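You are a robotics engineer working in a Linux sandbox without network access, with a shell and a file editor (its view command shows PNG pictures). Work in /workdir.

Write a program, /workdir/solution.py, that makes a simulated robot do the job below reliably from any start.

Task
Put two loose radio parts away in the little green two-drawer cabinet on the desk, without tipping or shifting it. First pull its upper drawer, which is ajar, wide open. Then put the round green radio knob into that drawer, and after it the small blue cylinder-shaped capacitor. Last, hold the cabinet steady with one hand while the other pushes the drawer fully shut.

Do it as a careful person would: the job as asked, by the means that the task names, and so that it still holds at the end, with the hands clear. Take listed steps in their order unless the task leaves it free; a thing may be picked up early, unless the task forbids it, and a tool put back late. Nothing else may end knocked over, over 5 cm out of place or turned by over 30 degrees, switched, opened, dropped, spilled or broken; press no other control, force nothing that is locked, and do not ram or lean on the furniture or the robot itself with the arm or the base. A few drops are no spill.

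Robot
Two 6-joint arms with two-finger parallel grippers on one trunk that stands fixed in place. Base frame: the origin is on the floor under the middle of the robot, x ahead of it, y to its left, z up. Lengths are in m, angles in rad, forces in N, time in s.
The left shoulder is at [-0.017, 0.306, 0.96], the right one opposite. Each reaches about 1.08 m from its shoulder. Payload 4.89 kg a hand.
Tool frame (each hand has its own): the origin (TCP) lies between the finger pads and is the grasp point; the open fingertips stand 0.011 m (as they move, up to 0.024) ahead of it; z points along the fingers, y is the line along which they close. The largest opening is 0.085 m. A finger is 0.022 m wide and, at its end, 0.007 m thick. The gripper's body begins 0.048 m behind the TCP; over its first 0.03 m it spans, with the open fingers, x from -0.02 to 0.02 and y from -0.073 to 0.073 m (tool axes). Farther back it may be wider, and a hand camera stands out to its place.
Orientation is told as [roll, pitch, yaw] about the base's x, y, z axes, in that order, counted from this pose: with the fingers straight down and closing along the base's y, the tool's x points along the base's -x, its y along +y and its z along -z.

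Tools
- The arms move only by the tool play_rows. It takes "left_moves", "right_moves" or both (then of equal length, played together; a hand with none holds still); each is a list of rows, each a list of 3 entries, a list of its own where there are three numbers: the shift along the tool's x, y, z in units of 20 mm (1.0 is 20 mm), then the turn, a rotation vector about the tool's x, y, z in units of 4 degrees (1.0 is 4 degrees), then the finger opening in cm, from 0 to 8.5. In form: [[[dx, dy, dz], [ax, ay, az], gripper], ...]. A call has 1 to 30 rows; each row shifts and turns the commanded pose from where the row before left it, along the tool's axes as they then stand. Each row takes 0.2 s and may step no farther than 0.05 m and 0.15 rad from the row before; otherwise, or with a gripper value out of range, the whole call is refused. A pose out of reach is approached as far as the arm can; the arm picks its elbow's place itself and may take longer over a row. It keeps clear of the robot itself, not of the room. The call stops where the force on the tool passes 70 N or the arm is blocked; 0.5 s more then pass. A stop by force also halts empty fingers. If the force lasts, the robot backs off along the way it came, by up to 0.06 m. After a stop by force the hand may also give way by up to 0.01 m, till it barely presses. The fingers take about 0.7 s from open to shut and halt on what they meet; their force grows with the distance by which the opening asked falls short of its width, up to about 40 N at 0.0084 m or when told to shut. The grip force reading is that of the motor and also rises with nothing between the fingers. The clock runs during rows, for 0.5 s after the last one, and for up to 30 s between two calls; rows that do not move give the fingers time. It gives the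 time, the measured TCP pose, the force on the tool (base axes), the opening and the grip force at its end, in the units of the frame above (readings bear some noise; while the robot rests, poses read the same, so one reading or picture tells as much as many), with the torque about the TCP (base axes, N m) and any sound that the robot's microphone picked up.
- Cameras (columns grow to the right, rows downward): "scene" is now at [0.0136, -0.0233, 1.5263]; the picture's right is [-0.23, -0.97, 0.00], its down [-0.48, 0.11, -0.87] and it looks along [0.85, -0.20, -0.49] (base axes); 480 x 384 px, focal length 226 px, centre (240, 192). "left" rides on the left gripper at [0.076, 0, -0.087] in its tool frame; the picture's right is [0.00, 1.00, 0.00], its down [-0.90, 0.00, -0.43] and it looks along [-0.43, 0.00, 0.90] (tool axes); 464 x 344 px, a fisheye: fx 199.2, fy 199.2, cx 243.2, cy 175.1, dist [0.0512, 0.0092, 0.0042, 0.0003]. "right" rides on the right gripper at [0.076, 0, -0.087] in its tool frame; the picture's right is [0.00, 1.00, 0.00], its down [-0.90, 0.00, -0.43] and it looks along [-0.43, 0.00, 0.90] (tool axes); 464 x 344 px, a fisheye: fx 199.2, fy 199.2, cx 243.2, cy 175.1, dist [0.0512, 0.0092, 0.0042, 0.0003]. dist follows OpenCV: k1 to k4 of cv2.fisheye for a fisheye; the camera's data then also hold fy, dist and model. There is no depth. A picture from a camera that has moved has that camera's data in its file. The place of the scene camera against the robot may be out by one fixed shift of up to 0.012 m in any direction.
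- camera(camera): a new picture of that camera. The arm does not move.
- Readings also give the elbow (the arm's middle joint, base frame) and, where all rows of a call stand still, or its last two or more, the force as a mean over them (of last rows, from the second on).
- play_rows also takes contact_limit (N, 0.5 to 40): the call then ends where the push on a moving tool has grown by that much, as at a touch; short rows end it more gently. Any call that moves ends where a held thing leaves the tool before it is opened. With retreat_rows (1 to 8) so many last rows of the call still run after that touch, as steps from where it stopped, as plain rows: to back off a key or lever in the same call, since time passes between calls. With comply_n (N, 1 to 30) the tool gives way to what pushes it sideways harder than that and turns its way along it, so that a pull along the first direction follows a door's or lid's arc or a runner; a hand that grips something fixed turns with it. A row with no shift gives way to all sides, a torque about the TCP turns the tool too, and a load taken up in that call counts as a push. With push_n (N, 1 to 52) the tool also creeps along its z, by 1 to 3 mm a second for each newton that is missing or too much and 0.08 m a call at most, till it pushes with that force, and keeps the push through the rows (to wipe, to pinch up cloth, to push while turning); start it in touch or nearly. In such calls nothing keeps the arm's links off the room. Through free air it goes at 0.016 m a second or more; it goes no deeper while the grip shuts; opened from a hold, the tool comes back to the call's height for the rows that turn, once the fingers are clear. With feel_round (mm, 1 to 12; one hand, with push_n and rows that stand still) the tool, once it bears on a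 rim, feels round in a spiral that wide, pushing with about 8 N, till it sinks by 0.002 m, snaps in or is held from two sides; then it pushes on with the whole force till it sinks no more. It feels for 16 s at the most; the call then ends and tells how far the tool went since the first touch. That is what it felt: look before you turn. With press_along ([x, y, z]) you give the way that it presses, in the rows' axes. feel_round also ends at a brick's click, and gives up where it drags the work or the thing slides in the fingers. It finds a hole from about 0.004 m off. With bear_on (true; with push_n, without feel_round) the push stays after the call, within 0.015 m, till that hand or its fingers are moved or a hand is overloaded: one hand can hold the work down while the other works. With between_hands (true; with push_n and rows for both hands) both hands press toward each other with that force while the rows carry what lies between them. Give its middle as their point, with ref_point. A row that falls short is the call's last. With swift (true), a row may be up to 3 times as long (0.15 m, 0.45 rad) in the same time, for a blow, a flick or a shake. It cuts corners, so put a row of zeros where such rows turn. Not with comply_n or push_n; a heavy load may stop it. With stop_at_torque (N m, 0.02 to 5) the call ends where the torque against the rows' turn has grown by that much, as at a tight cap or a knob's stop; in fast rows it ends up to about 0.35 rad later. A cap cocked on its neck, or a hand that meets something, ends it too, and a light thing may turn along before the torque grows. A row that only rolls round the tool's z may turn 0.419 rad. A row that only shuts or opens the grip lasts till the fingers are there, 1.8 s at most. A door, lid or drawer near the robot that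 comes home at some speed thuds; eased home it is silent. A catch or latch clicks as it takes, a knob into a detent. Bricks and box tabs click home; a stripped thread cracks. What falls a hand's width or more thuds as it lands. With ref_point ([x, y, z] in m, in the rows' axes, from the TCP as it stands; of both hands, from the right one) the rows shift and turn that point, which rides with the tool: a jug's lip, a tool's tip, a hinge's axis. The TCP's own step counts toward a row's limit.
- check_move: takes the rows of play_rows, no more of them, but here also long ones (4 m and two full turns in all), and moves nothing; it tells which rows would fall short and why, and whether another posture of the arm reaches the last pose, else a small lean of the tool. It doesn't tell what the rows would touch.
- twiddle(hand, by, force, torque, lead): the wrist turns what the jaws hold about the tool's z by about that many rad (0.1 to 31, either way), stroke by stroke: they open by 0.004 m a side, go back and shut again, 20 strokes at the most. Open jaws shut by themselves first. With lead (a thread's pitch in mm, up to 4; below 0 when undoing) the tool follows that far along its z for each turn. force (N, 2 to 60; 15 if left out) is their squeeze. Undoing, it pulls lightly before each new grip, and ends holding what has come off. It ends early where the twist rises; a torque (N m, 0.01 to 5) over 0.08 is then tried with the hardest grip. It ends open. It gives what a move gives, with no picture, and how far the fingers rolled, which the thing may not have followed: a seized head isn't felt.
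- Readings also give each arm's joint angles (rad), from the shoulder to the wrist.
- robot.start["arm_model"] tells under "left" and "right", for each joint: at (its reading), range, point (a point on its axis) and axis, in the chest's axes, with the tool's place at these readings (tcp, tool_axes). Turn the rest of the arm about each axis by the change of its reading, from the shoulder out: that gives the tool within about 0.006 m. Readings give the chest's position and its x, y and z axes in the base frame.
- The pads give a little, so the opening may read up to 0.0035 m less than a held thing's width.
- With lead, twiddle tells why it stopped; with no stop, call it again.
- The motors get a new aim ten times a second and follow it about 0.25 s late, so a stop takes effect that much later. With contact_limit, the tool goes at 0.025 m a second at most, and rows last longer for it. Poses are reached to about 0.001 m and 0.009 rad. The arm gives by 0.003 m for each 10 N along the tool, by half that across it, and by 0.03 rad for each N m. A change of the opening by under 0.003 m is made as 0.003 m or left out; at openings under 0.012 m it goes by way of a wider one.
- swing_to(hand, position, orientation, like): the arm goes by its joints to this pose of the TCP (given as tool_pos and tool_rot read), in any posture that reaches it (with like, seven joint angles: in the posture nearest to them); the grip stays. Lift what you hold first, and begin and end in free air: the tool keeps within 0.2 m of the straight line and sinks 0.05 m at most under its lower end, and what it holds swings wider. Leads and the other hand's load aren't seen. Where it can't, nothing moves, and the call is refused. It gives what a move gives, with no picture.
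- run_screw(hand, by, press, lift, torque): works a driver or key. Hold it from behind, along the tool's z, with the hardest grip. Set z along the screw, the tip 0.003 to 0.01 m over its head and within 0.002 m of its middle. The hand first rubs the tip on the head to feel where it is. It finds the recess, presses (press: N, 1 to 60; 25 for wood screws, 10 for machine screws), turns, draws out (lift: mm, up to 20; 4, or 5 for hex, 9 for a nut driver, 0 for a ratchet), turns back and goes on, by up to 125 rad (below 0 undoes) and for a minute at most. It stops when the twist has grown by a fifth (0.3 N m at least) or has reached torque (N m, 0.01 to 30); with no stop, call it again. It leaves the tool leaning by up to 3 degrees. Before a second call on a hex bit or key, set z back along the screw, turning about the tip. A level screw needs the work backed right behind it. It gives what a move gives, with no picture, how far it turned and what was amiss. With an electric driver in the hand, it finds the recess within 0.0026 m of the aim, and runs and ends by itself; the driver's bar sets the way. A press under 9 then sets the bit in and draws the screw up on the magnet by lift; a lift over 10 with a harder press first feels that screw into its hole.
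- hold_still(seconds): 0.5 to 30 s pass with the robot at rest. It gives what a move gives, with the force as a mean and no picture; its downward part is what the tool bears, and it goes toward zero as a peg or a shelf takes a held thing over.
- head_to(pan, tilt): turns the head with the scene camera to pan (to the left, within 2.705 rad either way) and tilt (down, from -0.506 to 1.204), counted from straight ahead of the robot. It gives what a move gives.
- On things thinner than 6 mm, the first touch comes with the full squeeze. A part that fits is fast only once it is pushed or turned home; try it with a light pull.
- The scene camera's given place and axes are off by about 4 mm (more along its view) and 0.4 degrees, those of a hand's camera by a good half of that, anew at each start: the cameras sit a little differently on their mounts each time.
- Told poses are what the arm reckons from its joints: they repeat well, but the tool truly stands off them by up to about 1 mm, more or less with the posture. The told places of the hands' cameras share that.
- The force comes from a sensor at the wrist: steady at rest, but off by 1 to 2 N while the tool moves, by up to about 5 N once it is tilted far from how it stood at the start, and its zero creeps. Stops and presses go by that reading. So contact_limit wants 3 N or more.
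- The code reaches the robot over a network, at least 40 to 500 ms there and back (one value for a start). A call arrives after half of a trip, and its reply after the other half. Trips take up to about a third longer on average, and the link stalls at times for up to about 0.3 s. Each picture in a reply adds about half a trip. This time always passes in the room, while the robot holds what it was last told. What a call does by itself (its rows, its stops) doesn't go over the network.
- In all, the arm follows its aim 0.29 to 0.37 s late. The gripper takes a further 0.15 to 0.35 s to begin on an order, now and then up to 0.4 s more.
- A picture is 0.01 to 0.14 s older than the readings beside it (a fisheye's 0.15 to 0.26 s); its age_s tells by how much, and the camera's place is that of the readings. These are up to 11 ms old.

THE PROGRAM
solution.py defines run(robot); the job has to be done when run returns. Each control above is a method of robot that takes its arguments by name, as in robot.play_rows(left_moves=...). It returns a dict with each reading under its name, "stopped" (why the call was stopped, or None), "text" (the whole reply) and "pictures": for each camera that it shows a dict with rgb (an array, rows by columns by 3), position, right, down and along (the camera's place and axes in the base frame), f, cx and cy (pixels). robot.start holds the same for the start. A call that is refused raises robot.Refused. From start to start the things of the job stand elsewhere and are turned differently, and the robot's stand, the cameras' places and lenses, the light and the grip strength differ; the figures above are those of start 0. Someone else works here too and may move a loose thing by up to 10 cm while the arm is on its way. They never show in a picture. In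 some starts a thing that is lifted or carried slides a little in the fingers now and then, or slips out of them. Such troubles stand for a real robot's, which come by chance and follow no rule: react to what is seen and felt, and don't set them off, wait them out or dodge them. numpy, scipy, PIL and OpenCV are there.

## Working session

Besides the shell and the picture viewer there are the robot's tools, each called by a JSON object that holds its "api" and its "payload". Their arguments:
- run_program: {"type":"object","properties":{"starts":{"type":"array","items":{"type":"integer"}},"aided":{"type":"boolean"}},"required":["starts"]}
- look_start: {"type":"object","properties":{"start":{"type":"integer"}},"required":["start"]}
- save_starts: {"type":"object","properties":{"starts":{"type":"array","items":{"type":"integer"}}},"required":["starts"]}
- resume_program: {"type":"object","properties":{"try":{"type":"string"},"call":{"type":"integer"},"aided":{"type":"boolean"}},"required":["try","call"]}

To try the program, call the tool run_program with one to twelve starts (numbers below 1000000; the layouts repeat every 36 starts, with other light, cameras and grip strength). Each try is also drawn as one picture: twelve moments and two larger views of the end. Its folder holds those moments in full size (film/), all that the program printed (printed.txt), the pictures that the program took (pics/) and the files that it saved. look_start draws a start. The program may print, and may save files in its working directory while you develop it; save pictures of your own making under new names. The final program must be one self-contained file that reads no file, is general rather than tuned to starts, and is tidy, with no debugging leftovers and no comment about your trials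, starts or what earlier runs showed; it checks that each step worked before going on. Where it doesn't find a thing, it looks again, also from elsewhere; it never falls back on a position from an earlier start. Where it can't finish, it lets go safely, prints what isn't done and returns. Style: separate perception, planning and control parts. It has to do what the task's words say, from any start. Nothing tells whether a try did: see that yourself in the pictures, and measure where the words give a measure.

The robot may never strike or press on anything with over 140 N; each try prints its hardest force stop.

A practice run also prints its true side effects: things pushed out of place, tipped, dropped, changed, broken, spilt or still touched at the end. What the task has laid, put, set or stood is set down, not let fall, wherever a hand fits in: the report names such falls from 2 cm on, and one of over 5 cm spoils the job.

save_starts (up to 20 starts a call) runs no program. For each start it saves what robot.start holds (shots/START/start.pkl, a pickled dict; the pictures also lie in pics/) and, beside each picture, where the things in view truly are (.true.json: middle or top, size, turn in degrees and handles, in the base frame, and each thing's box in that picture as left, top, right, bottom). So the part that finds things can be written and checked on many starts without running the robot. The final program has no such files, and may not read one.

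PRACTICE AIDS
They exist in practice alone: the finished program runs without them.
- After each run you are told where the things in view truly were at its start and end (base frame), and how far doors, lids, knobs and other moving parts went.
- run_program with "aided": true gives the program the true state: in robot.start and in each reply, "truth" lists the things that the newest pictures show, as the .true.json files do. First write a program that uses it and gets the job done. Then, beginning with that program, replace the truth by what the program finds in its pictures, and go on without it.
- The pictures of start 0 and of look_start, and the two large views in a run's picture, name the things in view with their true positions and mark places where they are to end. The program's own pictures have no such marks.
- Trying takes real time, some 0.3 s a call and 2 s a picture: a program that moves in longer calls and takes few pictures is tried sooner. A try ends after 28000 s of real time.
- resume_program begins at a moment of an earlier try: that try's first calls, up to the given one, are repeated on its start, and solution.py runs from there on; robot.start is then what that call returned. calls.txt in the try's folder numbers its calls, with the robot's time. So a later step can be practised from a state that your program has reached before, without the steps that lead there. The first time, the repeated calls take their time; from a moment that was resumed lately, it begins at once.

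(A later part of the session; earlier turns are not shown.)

```bash
cd /workdir && ls -la . src runs && cat src/1_base.py
```

```text
.:
total 100
drwxr-xr-x  8 agent agent  4096 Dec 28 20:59 .
drwxr-xr-x 22 root  root   4096 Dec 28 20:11 ..
-rw-r--r--  1 agent agent 31447 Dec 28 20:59 built.py
-rw-r--r--  1 agent agent  1087 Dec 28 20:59 dev.py
-rw-r--r--  1 agent agent  1880 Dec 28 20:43 exp_base.py
-rw-r--r--  1 agent agent  2187 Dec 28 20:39 geo.py
-rw-r--r--  1 agent agent  1794 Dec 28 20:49 kin0.py
-rw-r--r--  1 agent agent  1462 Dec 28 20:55 lay.py
-rw-r--r--  1 agent agent   699 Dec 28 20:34 mont.py
drwxr-xr-x  2 agent agent  4096 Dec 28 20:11 pics
drwxr-xr-x  8 agent agent  4096 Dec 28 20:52 runs
drwxr-xr-x 38 agent agent  4096 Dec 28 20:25 shots
-rw-r--r--  1 agent agent  2618 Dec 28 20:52 solution.py
drwxr-xr-x  2 agent agent  4096 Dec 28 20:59 src
drwxr-xr-x  3 agent agent  4096 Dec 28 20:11 start0
-rw-r--r--  1 agent agent   720 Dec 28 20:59 t_start.py
-rw-r--r--  1 agent agent   621 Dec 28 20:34 tab.py
drwxr-xr-x  2 agent agent  4096 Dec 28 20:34 v

runs:
total 32
drwxr-xr-x 8 agent agent 4096 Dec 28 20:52 .
drwxr-xr-x 8 agent agent 4096 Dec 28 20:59 ..
drwxr-xr-x 3 agent agent 4096 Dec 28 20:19 002_start1
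drwxr-xr-x 4 agent agent 4096 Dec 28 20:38 004_start0
drwxr-xr-x 4 agent agent 4096 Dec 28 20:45 005_start13
drwxr-xr-x 4 agent agent 4096 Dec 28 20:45 005_start4
drwxr-xr-x 4 agent agent 4096 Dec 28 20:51 006_start4
drwxr-xr-x 4 agent agent 4096 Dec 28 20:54 007_start4

src:
total 44
drwxr-xr-x 2 agent agent  4096 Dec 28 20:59 .
drwxr-xr-x 8 agent agent  4096 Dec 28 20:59 ..
-rw-r--r-- 1 agent agent 14349 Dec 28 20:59 1_base.py
-rw-r--r-- 1 agent agent 17098 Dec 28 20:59 2_perception.py
"""Put the radio knob and the capacitor away in the upper drawer of the little green cabinet.

Parts: measures, geometry, perception, planning, control, and the job that ties them together.
Lengths are in m, angles in rad, forces in N.
"""
from collections import namedtuple
from functools import lru_cache
from itertools import combinations, product

import cv2
import numpy as np
from scipy.optimize import least_squares
from scipy.spatial.transform import Rotation

# ======================================================================================
# Measures
# ======================================================================================

HANDS = ("right", "left")
OTHER = {"right": "left", "left": "right"}
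UP = np.array([0.0, 0.0, 1.0])
FULLY_OPEN = 0.085
DESK_HEIGHT = 0.735

# The desk's frame is found in the pictures: x runs from the front edge to the wall, y to the
# left from the cupboard's inner end, z up from the top. Boxes are (low corner, high corner).
DESK_AREA = np.array([[0.0, -1.0], [0.55, 0.85]])
KEEP_OUT = np.array([
    [[0.520, -1.50, -0.70], [1.000, 1.500, 2.000]],    # wall with its fittings
    [[0.335, 0.072, 0.345], [0.600, 0.900, 2.000]],    # shelves
    [[0.250, -0.50, 0.000], [0.380, -0.342, 0.420]],   # monitor, near end
    [[0.150, -0.90, 0.000], [0.350, -0.500, 0.420]],   # monitor, far end
    [[0.410, -0.50, 0.000], [0.600, -0.030, 0.050]],   # oddments along the wall
    [[0.405, 0.108, 0.000], [0.600, 0.178, 0.155]],    # carton
    [[0.320, 0.250, 0.000], [0.600, 0.900, 0.080]],    # adding machine and trays
    [[0.000, 0.225, 0.000], [0.290, 0.900, 0.022]],    # piles of paper
    [[-0.45, -0.50, -0.70], [-0.200, 0.000, 0.150]],   # back of the chair
])

# The cabinet's frame: x is the way its drawers come out, z up from the desk, origin under its middle.
HALF_LENGTH, HALF_WIDTH, CABINET_TOP = 0.080, 0.060, 0.200
FRONT_INNER, FRONT_OUTER, FRONT_HALF, FRONT_FOOT, FRONT_TOP = 0.082, 0.085, 0.0585, 0.103, 0.195
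TRAY_HALF, TRAY_FLOOR, TRAY_RIM = 0.050, 0.111, 0.177
TRAVEL = 0.116

# A kind of part: its outline as stacked cylinders (radius, foot, top), the width at which it is
# gripped, and how far over its foot the fingertips take it when it stands.
Kind = namedtuple("Kind", "name cylinders grip_width tip_height")
KNOB = Kind("knob", ((0.014, 0.0, 0.005), (0.0095, 0.005, 0.017)), 0.019, 0.0055)
CAPACITOR = Kind("capacitor", ((0.009, 0.0, 0.028),), 0.018, 0.010)


class Trouble(Exception):
    """A step did not work out."""


# ======================================================================================
# Geometry
# ======================================================================================

def unit(v):
    return v / np.linalg.norm(v, axis=-1, keepdims=True)


def dot(a, b):
    return (a * b).sum(-1)


def level(angle):
    """The horizontal unit vector of a heading."""
    return np.stack([np.cos(angle), np.sin(angle), np.zeros_like(angle)], -1)


def grid(low, high, counts):
    """Evenly spread points that fill a box."""
    return np.array(list(product(*map(np.linspace, low, high, counts))))


def box_edges(box):
    corners = np.array(list(product(*box.T)))
    return [(a, b) for a, b in combinations(corners, 2) if np.count_nonzero(a != b) == 1]


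def box_distance(points, boxes):
    """Signed distance from each point to the nearest box."""
    x, y, z = np.moveaxis(points, -1, 0).astype(np.float32, order="C")
    nearest = np.full(x.shape, np.inf, np.float32)
    for low, high in np.float32(boxes):
        a, b, c = (np.maximum(lo - v, v - hi) for v, lo, hi in zip((x, y, z), low, high))
        outside = np.sqrt(np.maximum(a, 0) ** 2 + np.maximum(b, 0) ** 2 + np.maximum(c, 0) ** 2)
        np.minimum(nearest, outside + np.minimum(np.maximum(np.maximum(a, b), c), 0), out=nearest)
    return nearest


def cast(origin, rays, boxes):
    """How far each ray goes until it meets a box (inf for none), and a number for the face it meets."""
    steps = (boxes - origin) / np.where(np.abs(rays) < 1e-9, 1e-9, rays)[:, None, None]
    enter, leave = steps.min(2), steps.max(2).min(2)
    reach = np.where((enter.max(2) < leave) & (leave > 0), enter.max(2), np.inf)
    first, each = reach.argmin(1), np.arange(len(rays))
    distance = reach[each, first]
    return distance, np.where(np.isinf(distance), -1, 3 * first + enter[each, first].argmax(1))


def search(cost, low, high, rng, count=1500, rounds=9):
    """Minimise a cost that rates many trials at once: sample widely, then ever nearer the best."""
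    low, high = np.asarray(low, float), np.asarray(high, float)
    trials = rng.uniform(low, high, (count, len(low)))
    costs = cost(trials)
    for spread in np.geomspace(0.1, 0.004, rounds):
        best = np.argsort(costs)[:max(4, int(count * spread / 4))]
        parents = trials[rng.choice(best, count // 4)]
        step = rng.normal(size=parents.shape) * rng.uniform(0.2, 1.3, (len(parents), 1))
        children = np.clip(parents + step * spread * (high - low), low, high)
        trials, costs = np.r_[trials[best], children], np.r_[costs[best], cost(children)]
    return trials[costs.argmin()], costs.min()


class Frame:
    """A frame on the desk's top, turned about the vertical."""

    def __init__(self, x, y, yaw):
        self.origin, self.yaw = np.array([x, y, DESK_HEIGHT]), yaw
        self.axes = np.stack([level(yaw), level(yaw + np.pi / 2), UP], -1)

    def to_base(self, points):
        return self.origin + np.asarray(points) @ self.axes.T

    def to_local(self, points):
        return (points - self.origin) @ self.axes


class Cabinet(Frame):
    """The cabinet's place and how far its upper drawer is out."""

    def __init__(self, x, y, yaw, slide):
        super().__init__(x, y, yaw)
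        self.slide, self.outward = slide, self.axes[:, 0]
        self.state = np.array([x, y, yaw, slide])
        end = FRONT_INNER + slide
        self.body = np.array([
            [[-HALF_LENGTH, -HALF_WIDTH, 0], [HALF_LENGTH, HALF_WIDTH, CABINET_TOP]],
            [[HALF_LENGTH, -FRONT_HALF, 0.004], [FRONT_OUTER, FRONT_HALF, 0.097]]])
        self.front = np.array([[[end, -FRONT_HALF, FRONT_FOOT], [FRONT_OUTER + slide, FRONT_HALF, FRONT_TOP]]])
        self.walls = np.array([
            [[0.07, TRAY_HALF, TRAY_FLOOR], [end, TRAY_HALF + 0.002, TRAY_RIM]],
            [[0.07, -TRAY_HALF - 0.002, TRAY_FLOOR], [end, -TRAY_HALF, TRAY_RIM]],
            [[end - 0.003, -TRAY_HALF, TRAY_FLOOR], [end, TRAY_HALF, TRAY_RIM]]])
        self.floor = np.array([[[0.07, -TRAY_HALF - 0.002, 0.107], [end, TRAY_HALF + 0.002, TRAY_FLOOR]]])
        self.handles = np.array([[[FRONT_OUTER + out, -0.007, z - 0.007], [0.104 + out, 0.007, z + 0.007]]
                                 for out, z in ((0, 0.049), (slide, 0.148))])
        self.sheets = np.r_[self.body, self.front, self.walls, self.floor]
        self.boxes = np.r_[self.sheets, self.handles]

    def slid(self, slide):
        return Cabinet(*self.state[:3], slide)

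    def offset_from(self, other):
        """The most that a corner of the body or the drawer's front differs between two findings."""
        def corners(c):
            return c.to_base(grid([-HALF_LENGTH, -HALF_WIDTH, 0], [FRONT_OUTER + c.slide, HALF_WIDTH, 0], (2, 2, 1)))
        return np.linalg.norm(corners(self) - corners(other), axis=1).max()

    def holds(self, point):
        x, y, z = self.to_local(point)
        return self.slide - 0.06 < x < FRONT_INNER + self.slide and abs(y) < TRAY_HALF and TRAY_FLOOR < z < TRAY_RIM


class Part(namedtuple("Part", "kind centre axis")):
    """A loose part: the middle of its outline and the direction from its foot to its top."""

    @property
    def radius(self):
        return self.kind.cylinders[0][0]

    @property
    def height(self):
        return self.kind.cylinders[-1][2]

    @property
    def bulk(self):
        """Radius of a ball that stands in for it."""
        return max(self.radius, self.height / 2) + 0.001

    @property
    def upright(self):
        return abs(self.axis[2]) > 0.7

    def depth(self, rise):
        """How far it reaches under its middle when its axis has this upward share."""
        return np.abs(rise) * self.height / 2 + self.radius * np.sqrt(np.clip(1 - rise ** 2, 0, 1))

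    @property
    def foot(self):
        return self.centre[2] - self.depth(self.axis[2])


class Pose(namedtuple("Pose", "point axes")):
    """The tool's point and its axes (as columns); either may hold many."""

    def moved(self, shift):
        return Pose(self.point + shift, self.axes)

    def carry(self, points):
        """Points given in the tool's frame, in the base frame."""
        return self.point[..., None, :] + points @ np.swapaxes(self.axes, -1, -2)


def orient(yaw, roll, pitch):
    """Tool axes from fingers-down: pitch leans it about the closing line, roll tips that line."""
    return Rotation.from_euler("ZXY", np.stack([yaw, roll, pitch], -1)).as_matrix() * [-1, 1, -1]


def fingertip(opening):
    """How far ahead of the tool's point the fingertips are; they swing forward as they close."""
    return np.sqrt(0.0575 ** 2 - (opening / 2 - 0.0057) ** 2) - 0.033


Gripper = namedtuple("Gripper", "centres radii side corner blade")


@lru_cache
def gripper(opening):
    """The hand as balls in the tool's frame. Marked: each ball's finger, tip corners, the fingers' ends."""
    half, tip = opening / 2, fingertip(opening)
    crank = 0.68 - 0.8 * opening / FULLY_OPEN
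    inner, outer = (half + 0.0075, tip - 0.0445), (half + 0.0255, tip - 0.051)
    elbow = (0.0306 + 0.0317 * np.cos(crank), -0.083 + 0.0317 * np.sin(crank))
    bars = [((half + 0.0007, tip - 0.0007), (half + 0.0063, tip - 0.0007), 2, (-0.0103, 0.0103), 0.001),
            ((half + 0.0036, tip - 0.0036), (half + 0.0036, tip - 0.034), 6, (-0.0074, 0.0, 0.0074), 0.0037),
            ((half + 0.0080, tip - 0.0120), (half + 0.0090, tip - 0.036), 5, (0.0,), 0.0052),
            (inner, outer, 3, (-0.0075, 0.0075), 0.0065),
            (outer, elbow, 7, (-0.0075, 0.0075), 0.0065),
            (inner, (0.0132, -0.077), 5, (-0.013, 0.013), 0.007),
            (elbow, (0.0306, -0.083), 3, (0.0,), 0.011)]
    balls = [(x, side * y, z, radius, side, bar)
             for side in (-1, 1) for bar, (start, end, count, across, radius) in enumerate(bars)
             for y, z in np.linspace(start, end, count) for x in across]
    housing = [(0, 0, -0.100, 0.040), (0, 0, -0.125, 0.042), (0.055, 0, -0.115, 0.018), (0.082, 0, -0.100, 0.022)]
    balls = np.array(balls + [(*ball, 0, len(bars)) for ball in housing])
    return Gripper(balls[:, :3], balls[:, 3], balls[:, 4], balls[:, 5] == 0, balls[:, 5] <= 2)


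class Arm:
    """Kinematics of one arm, elbow up and wrist outward, with its lengths taken from the robot's model."""

    RANGE = np.array([[-1.3, -1.0, 0.0, 0.3, 0.3, -3.0], [1.7, 1.9, 2.7, 3.7, 2.85, 3.0]])

    def __init__(self, model, chest):
        points, axes = np.array(model["point"]), np.array(model["axis"])

        def apart(i, j, axis):
            return np.linalg.norm(np.cross(points[j] - points[i], axis))

        self.side, self.base = np.sign(axes[0, 2]), points[0] + chest
        self.upper, self.fore, self.neck = apart(1, 3, axes[1]), apart(3, 4, axes[1]), apart(5, 6, axes[6])
        self.offset = abs((points[5] - points[0]) @ axes[1])
        self.tool = abs((model["tcp"] - points[5]) @ axes[6])

    def forward(self, joints):
        """The tool's pose, and the links as balls (centres, radii)."""
        pan, lift, bend, nod, turn, spin = np.moveaxis(joints, -1, 0)[..., None]
        out = level(self.side * pan[..., 0])
        inward = self.side * np.cross(UP, out)

        def leaning(angle):
            return np.sin(angle) * out + np.cos(angle) * UP

        elbow = self.base + self.upper * leaning(lift)
        wrist = elbow + self.fore * leaning(lift + bend)
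        neck = leaning(lift + bend - nod + np.pi / 2)
        knuckle = wrist + self.offset * inward
        head = knuckle + self.neck * neck
        z = np.cos(turn) * inward - np.sin(turn) * leaning(lift + bend - nod)
        x = -np.cos(spin) * neck - self.side * np.sin(spin) * np.cross(z, neck)
        links = [(self.base + 0.138 * inward, elbow + 0.138 * inward, 5, 0.062), (elbow, elbow + 0.07 * inward, 2, 0.06),
                 (elbow, wrist, 10, 0.044), (wrist - 0.015 * inward, knuckle, 4, 0.044),
                 (knuckle - 0.015 * neck, head, 3, 0.044), (head - 0.02 * z, head + 0.085 * z, 4, 0.044)]
        centres = np.stack([a + (b - a) * t for a, b, count, _ in links for t in np.linspace(0, 1, count)], -2)
        radii = np.concatenate([np.full(count, radius) for _, _, count, radius in links])
        return Pose(head + self.tool * z, np.stack([x, np.cross(z, x), z], -1)), (centres, radii)

    def inverse(self, pose):
        """The joints for a pose, and the reach that is left over (below 0: out of reach)."""
        x, z = pose.axes[..., 0], pose.axes[..., 2]
        head = pose.point - self.tool * z - self.base
        swing = np.arcsin(np.clip(self.offset / np.hypot(head[..., 0], head[..., 1]), -1, 1))
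        heading = np.arctan2(head[..., 1], head[..., 0]) - self.side * swing
        out = level(heading)
        droop = np.arctan2(-dot(z, out), -z[..., 2])
        neck = np.cos(droop)[..., None] * out - np.sin(droop)[..., None] * UP
        ahead, above = dot(head - self.neck * neck, out), (head - self.neck * neck)[..., 2]
        span = np.hypot(ahead, above)
        bend = np.arccos(np.clip((span ** 2 - self.upper ** 2 - self.fore ** 2) / (2 * self.upper * self.fore), -1, 1))
        lift = np.arctan2(ahead, above) - np.arctan2(self.fore * np.sin(bend), self.upper + self.fore * np.cos(bend))
        turn = np.arccos(np.clip(dot(z, self.side * np.cross(UP, out)), -1, 1))
        spin = np.arctan2(-self.side * dot(x, np.cross(z, neck)), -dot(x, neck))
        joints = np.stack([self.side * heading, lift, bend, lift + bend - droop, turn, spin], -1)
        return joints, self.upper + self.fore - span

    def balls(self, joints, opening):
        """Links and hand together as (centres, radii)."""
        pose, (centres, radii) = self.forward(joints)
        hand = gripper(opening)
        return np.concatenate([centres, pose.carry(hand.centres)], -2), np.r_[radii, hand.radii]
```

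```bash
cd /workdir && cat src/2_perception.py && cat dev.py && cat t_start.py && cat exp_base.py && cat lay.py
```

```text
# ======================================================================================
# Perception
# ======================================================================================

def ramp(value, start, end):
    """0 up to start, 1 from end on."""
    return np.clip((value - start) / (end - start), 0, 1)


class View:
    """One picture with its camera, its colour classes, and the robot's own parts that may hide things."""

    def __init__(self, picture, balls, shift=0.0):
        self.origin = np.array(picture["position"], float) + shift
        self.axes = np.array([picture["right"], picture["down"], picture["along"]], float)
        self.focal = np.array([picture["f"], picture.get("fy", picture["f"])])
        self.middle = np.array([picture["cx"], picture["cy"]])
        self.lens = np.r_[picture["dist"][::-1], 1.0] if picture.get("model") == "fisheye" else None
        self.rgb = cv2.GaussianBlur(np.float32(picture["rgb"]), (0, 0), 0.7)
        apart = np.linalg.norm(balls[0] - self.origin, axis=1) > balls[1] + 0.025
        self.balls = balls[0][apart], balls[1][apart]

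        # Colours are taken against the brightest pixels, which are desk and paper.
        logs = np.log(self.rgb + 8)
        darkest = self.rgb.min(2)
        usable = self.rgb.max(2) < 250
        logs -= np.median(logs[usable & (darkest >= np.percentile(darkest[usable], 88))], axis=0)
        self.light = logs[..., 1]
        green, blue = logs[..., 1] - logs[..., 0], logs[..., 2] - logs[..., 1]
        self.pale = ramp(self.light, -0.95, -0.65) * ramp(np.hypot(green, blue), 0.2, 0.12)
        self.green = ramp(green, 0.25, 0.4) * ramp(blue, 0.15, 0.05)
        self.teal = ramp(green, 0.1, 0.2) * ramp(blue, 0.22, 0.12) * ramp(self.light, -0.25, -0.45)
        self.tints = {KNOB: ramp(green, 0.1, 0.3) * ramp(green - 2 * blue, 0.3, 0.65) * ramp(blue, -0.03, -0.13),
                      CAPACITOR: ramp(blue, 0.08, 0.3) * ramp(green + blue, 0.1, 0.35)}

    def project(self, points):
        seen = (points - self.origin) @ self.axes.T
        if self.lens is None:
            return self.middle + self.focal * seen[..., :2] / np.maximum(seen[..., 2:], 1e-3)
        off = np.hypot(seen[..., 0], seen[..., 1]) + 1e-12
        angle = np.arctan2(off, seen[..., 2])
        return self.middle + self.focal * seen[..., :2] * (angle * np.polyval(self.lens, angle ** 2) / off)[..., None]

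    def rays(self, pixels):
        flat = (pixels - self.middle) / self.focal
        off = np.linalg.norm(flat, axis=-1, keepdims=True) + 1e-12
        angle = np.arctan(off)
        if self.lens is not None:
            for _ in range(10):
                angle = off / np.polyval(self.lens, angle ** 2)
        return np.concatenate([np.sin(angle) * flat / off, np.cos(angle)], -1) @ self.axes

    def inside(self, pixels, border=2):
        within = ((pixels >= border) & (pixels < np.array(self.rgb.shape[1::-1]) - 1 - border)).all(-1)
        if self.lens is None:
            return within
        return within & (np.linalg.norm((pixels - self.middle) / self.focal, axis=-1) < 1.12)

    def read(self, image, pixels):
        """The image's values at a table of pixels."""
        return cv2.remap(image, np.float32(pixels), None, cv2.INTER_LINEAR, borderMode=cv2.BORDER_CONSTANT)

    def hidden(self, points, margin=0.003):
        """Which points lie behind the robot's own parts."""
        distance = np.linalg.norm(points - self.origin, axis=-1, keepdims=True)
        centres, radii = self.balls[0] - self.origin, self.balls[1]
        along = (points - self.origin) / distance @ centres.T
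        crossing = dot(centres, centres) - along ** 2 < (radii + margin) ** 2
        return (crossing & (along > 0) & (along < distance + radii)).any(-1)

    def free(self, image):
        """The image with zeros wherever the robot or the lens's rim is."""
        rows, columns = image.shape
        pixels = np.stack(np.meshgrid(np.arange(1.5, columns, 4), np.arange(1.5, rows, 4)), -1)
        usable = self.inside(pixels, 0) & ~self.hidden(self.origin + 2 * self.rays(pixels), 0.002)
        return image * cv2.resize(np.float32(usable), (columns, rows))

    def edge_offsets(self, pixels, normals, reach):
        """For each pixel, how far along its normal the nearest clear colour step lies, and its strength."""
        steps = np.arange(-reach - 1, reach + 1.1, 0.5)
        line, along = pixels[:, None] + steps[:, None] * normals[:, None], normals[:, None, ::-1] * [1, -1]
        profile = np.mean([self.read(self.rgb, line + k * along) for k in (-1.5, 0, 1.5)], axis=0)
        slope = np.linalg.norm(profile[:, 2:] - profile[:, :-2], axis=2)
        before, here, after, steps = slope[:, :-2], slope[:, 1:-1], slope[:, 2:], steps[2:-2]
        worth = np.sqrt(here) * np.exp(-(steps / reach) ** 2) * ((here >= before) & (here > after))
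        each, peak = np.arange(len(pixels)), worth.argmax(1)
        before, here, after = before[each, peak], here[each, peak], after[each, peak]
        nudge = 0.25 * (before - after) / np.minimum(before - 2 * here + after, -1e-6)
        return steps[peak] + np.clip(nudge, -0.25, 0.25), here * (worth[each, peak] > 0)


def edge_points(edges, spacing):
    """Points along edges, clear of their ends, and the edges' directions there."""
    rows = [np.r_[a + (b - a) * t, unit(b - a)] for a, b in edges
            for t in np.linspace(0, 1, int(np.linalg.norm(b - a) / spacing) + 2)[1:-1]]
    return np.array(rows)[:, :3], np.array(rows)[:, 3:]


def image_normals(view, points, directions):
    pixels = view.project(points)
    return pixels, unit(view.project(points + 0.001 * directions) - pixels)[:, ::-1] * [1, -1]


def camera_shift(view, pose, opening):
    """Where a hand's camera truly sits against its told place (tool axes), from the pads' lit flanks."""
    half, tip = opening / 2, fingertip(opening)
    flanks = [np.array([[0.011, side * half, tip - 0.0375], [0.011, side * (half + 0.0065), tip]]) for side in (-1, 1)]
    points, directions = edge_points({(tuple(a), tuple(b)): (a, b) for f in flanks for a, b in box_edges(f)}.values(), 0.002)
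    shift = np.zeros(3)
    for reach in (6, 4, 2.5):
        pixels, normals = image_normals(view, pose.carry(points - shift), directions @ pose.axes.T)
        offsets, strength = view.edge_offsets(pixels, normals, reach)
        found, weight = pixels + offsets[:, None] * normals, ramp(strength, 1, 6)

        def misfit(trial):
            return np.r_[weight * dot(view.project(pose.carry(points - trial)) - found, normals), trial / 0.002]

        shift = least_squares(misfit, shift, loss="soft_l1", f_scale=0.4, x_scale=0.001).x
    return shift if np.linalg.norm(shift) < 0.008 else np.zeros(3)


def find_desk(views, rng):
    """The desk's frame from its pale top and the green cupboard under it, or None."""
    patches = [("pale", 1.0, grid([0.01, -0.8, 0], [0.45, 0.7, 0], (4, 8, 1))),
               ("pale", 1.0, grid([0.003, -0.9, 0], [0.025, 0.7, 0], (3, 16, 1))),
               ("pale", -1.0, grid([-0.03, -0.9, -0.03], [-0.005, 0.7, -0.03], (3, 16, 1))),
               ("green", 0.7, grid([0.04, 0.05, -0.6], [0.04, 0.75, -0.15], (1, 6, 4))),
               ("green", 0.5, grid([0.04, 0.004, -0.6], [0.04, 0.04, -0.15], (1, 4, 5))),
               ("green", -0.5, grid([0.04, -0.04, -0.6], [0.04, -0.004, -0.15], (1, 4, 5)))]
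    images = [{name: view.free(getattr(view, name)) for name in ("pale", "green")} for view in views]

    def cost(trials):
        yaw, ahead, aside = trials.T[..., None]
        total = 0
        for name, weight, patch in patches:
            points = (level(yaw) * (ahead + patch[:, 0])[..., None] + (DESK_HEIGHT + patch[:, 2:]) * UP
                      + level(yaw + np.pi / 2) * (aside + patch[:, 1])[..., None])
            total -= weight * np.mean([v.read(i[name], v.project(points)).mean(1) for v, i in zip(views, images)], 0)
        return total

    (yaw, ahead, aside), best = search(cost, [-1.6, 0.25, -1.2], [1.6, 1.1, 0.8], rng, 4000, 12)
    origin = ahead * level(yaw) + aside * level(yaw + np.pi / 2)
    return Frame(*origin[:2], yaw) if best < -1.0 else None


def spot_cabinet(views, desk):
    """A rough middle of the cabinet: where a body of its size is teal in all views. None if nowhere."""
    places = desk.to_base(grid([0.04, DESK_AREA[0, 1], 0], [0.5, DESK_AREA[1, 1], 0], (32, 124, 1)))
    points = places[:, None] + grid([-0.045, -0.045, 0.02], [0.045, 0.045, 0.19], (3, 3, 4))
    teal, seen = 0, 0
    for view in views:
        pixels = view.project(points)
        teal += view.read(view.free(view.teal), pixels).mean(1)
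        seen += view.read(view.free(np.ones_like(view.teal)), pixels).mean(1)
    share = teal / (seen + 0.5)
    return places[share > 0.9 * share.max()].mean(0) if share.max() > 0.4 else None


def outline_cabinet(view, near, rng):
    """Guesses at the cabinet's pose from above: both ways round of the outline that best covers its colour."""
    size, step = 200, 0.003
    plane = near + (grid([0, 0, 0], [size - 1, size - 1, 0], (size, size, 1)) - [size / 2, size / 2, 0]) * step
    pixels = view.project(plane + CABINET_TOP * UP).reshape(size, size, 2).transpose(1, 0, 2)
    vote = view.read(view.free(2 * np.maximum(view.teal, 0.6 * ramp(view.light, -1.5, -1.9)) - 1), pixels)
    corners = grid([-HALF_LENGTH - 0.015, -HALF_WIDTH, 0], [HALF_LENGTH + 0.015, HALF_WIDTH, CABINET_TOP], (2, 2, 2))
    corners[::2, 0] *= 0.85

    def cost(trials):
        totals = []
        for trial in trials:
            rays = Frame(*trial).to_base(corners) - view.origin
            flat = view.origin + rays * (DESK_HEIGHT + CABINET_TOP - view.origin[2]) / rays[:, 2:] - near
            mask = np.zeros((size, size), np.uint8)
            cv2.fillConvexPoly(mask, cv2.convexHull(np.int32((flat[:, :2] / step + size / 2) * 8)), 1, shift=3)
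            totals.append(-cv2.mean(vote, mask)[0] * cv2.countNonZero(mask))
        return np.array(totals)

    (x, y, yaw), _ = search(cost, [*near[:2] - 0.15, -1.8], [*near[:2] + 0.15, 1.8], rng, 2000)
    return [Cabinet(*([x, y] - 0.015 * level(way)[:2]), way, slide)
            for way in (yaw, yaw + np.pi) for slide in (0.025, 0.05)]


def fit_cabinet(view, guess, reaches=(8, 5, 3, 2)):
    """Draw the cabinet's edges onto those of the picture. Gives the cabinet and the share of edges that agree."""
    cabinet, agreement = guess, 0.0
    for reach in reaches:
        edges = [[edge for box in boxes for edge in box_edges(box)]
                 for boxes in (cabinet.body, np.r_[cabinet.front, cabinet.walls[:2]])]
        (fixed, along_fixed), (sliding, along_sliding) = (edge_points(e, 0.005) for e in edges)
        slides = np.r_[np.zeros(len(fixed)), np.ones(len(sliding))]
        local = np.r_[fixed, sliding]
        points, eye = cabinet.to_base(local), cabinet.to_local(view.origin)
        pixels, normals = image_normals(view, points, np.r_[along_fixed, along_sliding] @ cabinet.axes.T)
        depth, _ = cast(eye, unit(local - eye), cabinet.boxes)
        faces = [cast(eye, view.rays(pixels + side * normals) @ cabinet.axes, cabinet.sheets)[1] for side in (-1.2, 1.2)]
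        outline = (faces[0] < 0) != (faces[1] < 0)
        use = ((depth > np.linalg.norm(local - eye, axis=1) - 0.001) & (faces[0] != faces[1])
               & view.inside(pixels, 4) & ~view.hidden(points, 0.004))
        if use.sum() < 25:
            return guess, 0.0
        local, slides, pixels, normals, outline = local[use], slides[use], pixels[use], normals[use], outline[use]
        offsets, strength = view.edge_offsets(pixels, normals, reach)
        found, weight = pixels + offsets[:, None] * normals, ramp(strength, 1.5, 12) * np.where(outline, 1.0, 0.7)
        local[:, 0] -= slides * cabinet.slide

        def gaps(state):
            points = Frame(*state[:3]).to_base(local + np.outer(slides * state[3], [1, 0, 0]))
            return dot(view.project(points) - found, normals)

        def misfit(state):
            return np.r_[weight * gaps(state), (state - guess.state) / [0.01, 0.01, 0.1, 0.01]]

        state = least_squares(misfit, cabinet.state, loss="cauchy", f_scale=reach / 4, x_scale=[1, 1, 10, 1]).x
        cabinet = Cabinet(*state[:3], np.clip(state[3], -0.002, TRAVEL + 0.002))
        agreement = np.average((np.abs(gaps(state)) < 1.2) & (strength > 2.5), weights=np.where(outline, 1.0, 0.4))
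    return cabinet, agreement


def part_cover(kind, origin, rays, centres, axes):
    """Which rays meet the coloured faces of a part, for each of many centres and axes."""
    height = kind.cylinders[-1][2]
    eye = origin - centres
    eye_along, ray_along = dot(eye, axes)[:, None], axes @ rays.T
    ray_along = np.where(np.abs(ray_along) < 1e-6, 1e-6, ray_along)
    a, b = 1.000001 - ray_along ** 2, eye @ rays.T - eye_along * ray_along
    cover = False
    for radius, foot, top in kind.cylinders:
        square = b ** 2 - a * (dot(eye, eye)[:, None] - eye_along ** 2 - radius ** 2)
        root = np.sqrt(np.maximum(square, 0))
        ends = [(end - height / 2 - eye_along) / ray_along for end in (foot, top)]
        enter, leave = np.maximum((-b - root) / a, np.minimum(*ends)), np.minimum((root - b) / a, np.maximum(*ends))
        hit = (square > 0) & (enter < leave)
        if kind is CAPACITOR:  # its top is bare metal inside a thin rim
            off = a * enter ** 2 + 2 * b * enter + dot(eye, eye)[:, None] - eye_along ** 2
            hit &= (off > (0.85 * radius) ** 2) | (ray_along > 0)
        cover |= hit
    return cover


def spot_parts(view, kind, desk, cabinet):
    """Blobs of the part's colour and size on the desk or the cabinet, as (likeness, place), best first."""
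    tint = view.free(view.tints[kind])
    count, labels, stats, middles = cv2.connectedComponentsWithStats(
        cv2.morphologyEx(np.uint8(tint > 0.4), cv2.MORPH_CLOSE, np.ones((3, 3), np.uint8)))
    half = kind.cylinders[-1][2] / 2
    spots = []
    for label in range(1, count):
        ray = view.rays(middles[label])
        if stats[label, cv2.CC_STAT_AREA] < 4 or ray[2] > -0.3:
            continue
        eye, local = cabinet.to_local(view.origin), ray @ cabinet.axes
        depth, face = cast(eye, local[None], cabinet.sheets)
        support = 0.0
        if face[0] >= 0:
            support = eye[2] + depth[0] * local[2]
            support = CABINET_TOP if support > CABINET_TOP - 1e-4 else TRAY_FLOOR
        distance = (DESK_HEIGHT + support + half - view.origin[2]) / ray[2]
        place = view.origin + distance * ray
        flat = desk.to_local(place)[:2]
        if support == TRAY_FLOOR and not cabinet.holds(place):
            support, distance = 0.0, (DESK_HEIGHT + half - view.origin[2]) / ray[2]
            place = view.origin + distance * ray
            flat = desk.to_local(place)[:2]
        if not support and not ((flat > DESK_AREA[0]) & (flat < DESK_AREA[1])).all():
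            continue
        blob = labels == label
        scale = distance / view.focal[0]
        area = tint[blob].sum() * scale ** 2
        length = max(cv2.minAreaRect(cv2.findNonZero(np.uint8(blob)))[1]) * scale
        likeness = ramp(area, 0.0, 3e-4) * ramp(area, 1.4e-3, 8e-4) * ramp(length, 0.055, 0.038)
        if likeness > 0.1:
            spots.append((likeness, place))
    return sorted(spots, key=lambda spot: -spot[0])


def fit_part(views, kind, near, rng):
    """The pose that best covers the part's colour in close views. Gives the part and its overlap (0 to 1)."""
    patches = []
    for view in views:
        span = 0.032 * view.focal[0] / np.linalg.norm(near - view.origin)
        pixels = view.project(near) + grid([-span, -span], [span, span], (40, 40))
        rays = view.rays(pixels)
        use = view.inside(pixels) & ~view.hidden(view.origin + rays * np.linalg.norm(near - view.origin), 0.0)
        patches.append((view.origin, np.float32(rays[use]), view.read(view.tints[kind], pixels[None])[0][use]))
    model = Part(kind, near, UP)
    support = near[2] - model.height / 2

    def parts(trials, rise):
        axes = level(trials[:, 3]) * np.sqrt(1 - rise ** 2) + rise * UP
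        return np.c_[trials[:, :2], support + trials[:, 2] + model.depth(rise)], axes

    def overlap(trials, rise):
        shares = []
        for origin, rays, tint in patches:
            cover = part_cover(kind, np.float32(origin), rays, *map(np.float32, parts(trials, rise)))
            both = cover @ tint
            shares.append(both / (cover.sum(1) + tint.sum() - both + 1))
        return np.mean(shares, 0)

    lift = (-0.008, 0.03) if len(views) > 1 else (0.0, 0.0)
    fits = []
    for rise, bias in ((1.0, 0.04), (0.0, 0.0)):
        trial, cost = search(lambda t: np.abs(t[:, 2]) - overlap(t, rise), [*near[:2] - 0.015, lift[0], -np.pi],
                             [*near[:2] + 0.015, lift[1], np.pi], rng, 400, 7)
        centres, axes = parts(trial[None], rise)
        fits.append((bias - cost, Part(kind, centres[0], axes[0]), overlap(trial[None], rise)[0]))
    return max(fits, key=lambda fit: fit[0])[1:]


import glob,pickle,types,sys
import numpy as np
def load():
    src=''.join(open(f).read() for f in sorted(glob.glob('/workdir/src/[0-9]_*.py')))
    open('/workdir/built.py','w').write(src)
    import importlib, built; return importlib.reload(built)
np.set_printoptions(precision=4,suppress=True,linewidth=200)
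def start(s): return pickle.load(open(f'/workdir/shots/{s}/start.pkl','rb'))
def rd_pose(S,r,h): return S.Pose(np.array(r[h+'_tool_pos']), S.Rotation.from_euler('xyz',r[h+'_tool_rot']).as_matrix()*[-1,1,-1])
def rd_balls(S,arms,r):
    b=[arms[h].balls(np.delete(r[h+'_joint angles'],2),round(min(r[h+'_width'],.085),3)) for h in arms]
    return np.r_[b[0][0],b[1][0]],np.r_[b[0][1],b[1][1]]
def mk_arms(S,d): return {h:S.Arm(d['arm_model'][h],np.array(d['chest position'])) for h in('right','left')}
def true_cab(S,T):
    t=T['card file']; d=T['upper card file drawer']
    h=np.array(d['handles'][0]); c=np.array(t['centre']); y1=np.arctan2(*(h-c)[1::-1]); y2=np.radians(t['yaw']-90)
    y=np.angle(np.exp(1j*y1)+np.exp(1j*y2))
    return S.Cabinet(c[0],c[1],y,d['now'])
from dev import *
import lay,time
S=load(); rng=np.random.default_rng(0); sh=[]
for s in range(36):
    d=start(s); arms=mk_arms(S,d); B=rd_balls(S,arms,d); t=time.time()
    V={c:S.View(p,B) for c,p in d['pictures'].items()}
    sf=[S.camera_shift(V[h],rd_pose(S,d,h),d[h+'_width']) for h in arms]; sh+=sf
    desk=S.find_desk(list(V.values()),rng); f=lay.desk_true(s); o=lay.to_base(f,[0,-.253,.735])
    if desk is None: print(s,'no desk'); continue
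    c=S.spot_cabinet(list(V.values()),desk); T=lay.layout(s)
    print(s,desk.to_local(o)[:2],'%.2f'%np.degrees(desk.yaw-f[2]),'cab',None if c is None else (c-T['card file']['centre'])[:2],sf[0]*1e3,sf[1]*1e3,'%.1f'%(time.time()-t))
print(np.mean(sh,0),np.std(sh,0))
import numpy as np, pickle, time
from scipy.spatial.transform import Rotation as Rot
np.set_printoptions(precision=4,suppress=True,linewidth=200)
R0=np.diag([-1.,1,-1])
def pose(r,h): return np.array(r[h+'_tool_pos']), Rot.from_euler('xyz',r[h+'_tool_rot']).as_matrix()@R0
def ori(yaw,tilt=0): return (Rot.from_euler('z',yaw,degrees=True)*Rot.from_euler('y',-tilt,degrees=True)).as_matrix()@R0
class X:
    def __init__(s,robot): s.robot=robot; s.r=robot.start; s.shots=[]; s.T={}; s.upd(s.r)
    def upd(s,r):
        for t in r.get('truth',[]): s.T[t['name']]=t
    def go(s,h,p,R,g=8.5,step=.04,still=2,**kw):
        p0,Ra=pose(s.r,h); p=np.array(p)
        rv=Rot.from_matrix(Ra.T@R).as_rotvec()
        n=int(max(np.linalg.norm(p-p0)/step,np.linalg.norm(rv)/.14))+1
        rows=[]
        for k in range(n):
            Rk=Ra@Rot.from_rotvec(rv*k/n).as_matrix()
            rows.append([(Rk.T@(p-p0)/n/.02).tolist(),(rv/n/np.radians(4)).tolist(),g])
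        rows+= [[[0,0,0],[0,0,0],g]]*still
        for i in range(0,len(rows),30):
            r=s.robot.play_rows(**{h+'_moves':rows[i:i+30]},**kw)
            if r['stopped']: break
        s.r=r; s.upd(r)
        print('GO',r['time_s'],p,'err',pose(r,h)[0]-p,'F',r[h+'_force'],r.get(h+'_mean force'),'w',r[h+'_width'],r[h+'_grip_force'],r['stopped'],[ (k,v) for k,v in r.items() if 'sound' in k or 'heard' in k])
    def snap(s,c):
        r=s.robot.camera(camera=c); s.upd(r); s.shots.append((c,r['pictures'][c],dict(s.T),{k:v for k,v in s.r.items() if k not in('pictures','truth')})); pickle.dump(s.shots,open('shots.pkl','wb'))
    def cab(s):
        t=s.T['card file']; d=s.T['upper card file drawer']
        h=np.array(d['handles'][0]); c=np.array(t['centre']); a=h-c; a[2]=0; a/=np.linalg.norm(a)
        print('   cab',c,t['yaw'],t['tilt'],'slide',d['now'])
        return np.array([c[0],c[1],.735]),a,d['now']
import json,pickle,numpy as np
def layout(s):
    T={}
    for c in ['scene','right','left']:
        for t in json.load(open(f'/workdir/shots/{s}/pics/000_{c}.true.json'))['things']:
            T[t['name']]=t
    return T
if __name__=='__main__':
  for s in range(36):
    T=layout(s); c=np.array(T['card file']['centre'][:2]); y=np.radians(T['card file']['yaw']-90); a=np.array([np.cos(y),np.sin(y)]); b=np.array([-a[1],a[0]])
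    cs=[c+i*.08*a+j*.06*b for i in(-1,1) for j in(-1,1)]
    L=np.array([.06,.42]);R=np.array([.06,-.42])
    k=T.get('radio knob'); 
    print(s,'head %4d'%np.degrees(np.arctan2(a[1],a[0])),'L ctr %.3f near %.3f'%(np.linalg.norm(c-L),min(np.linalg.norm(p-L) for p in cs)),'R ctr %.3f handle_open R %.3f L %.3f'%(np.linalg.norm(c-R),np.linalg.norm(c+.213*a-R),np.linalg.norm(c+.213*a-L)), ('knob R %.3f L %.3f  cabframe %.3f %.3f'%(np.linalg.norm(k['centre'][:2]-R),np.linalg.norm(k['centre'][:2]-L),(k['centre'][:2]-c)@a,(k['centre'][:2]-c)@b)) if k else '')
def desk_true(s):
    T=layout(s%36)
    if s%36==0: c,y=[.78,-.15],-90
    elif s%36==6: c,y=[.763,.197],-45
    else: c,y=T['capacitor']['centre'][:2],T['capacitor']['yaw']
    th=np.radians(y+90); R=np.array([[np.cos(th),-np.sin(th)],[np.sin(th),np.cos(th)]])
    return np.r_[np.array(c)-R@[.145,-.15],th]
def to_base(f,P):
    P=np.array(P,float); c,s=np.cos(f[2]),np.sin(f[2])
    return np.stack([f[0]+c*P[...,0]-s*P[...,1],f[1]+s*P[...,0]+c*P[...,1],P[...,2]],-1)
```

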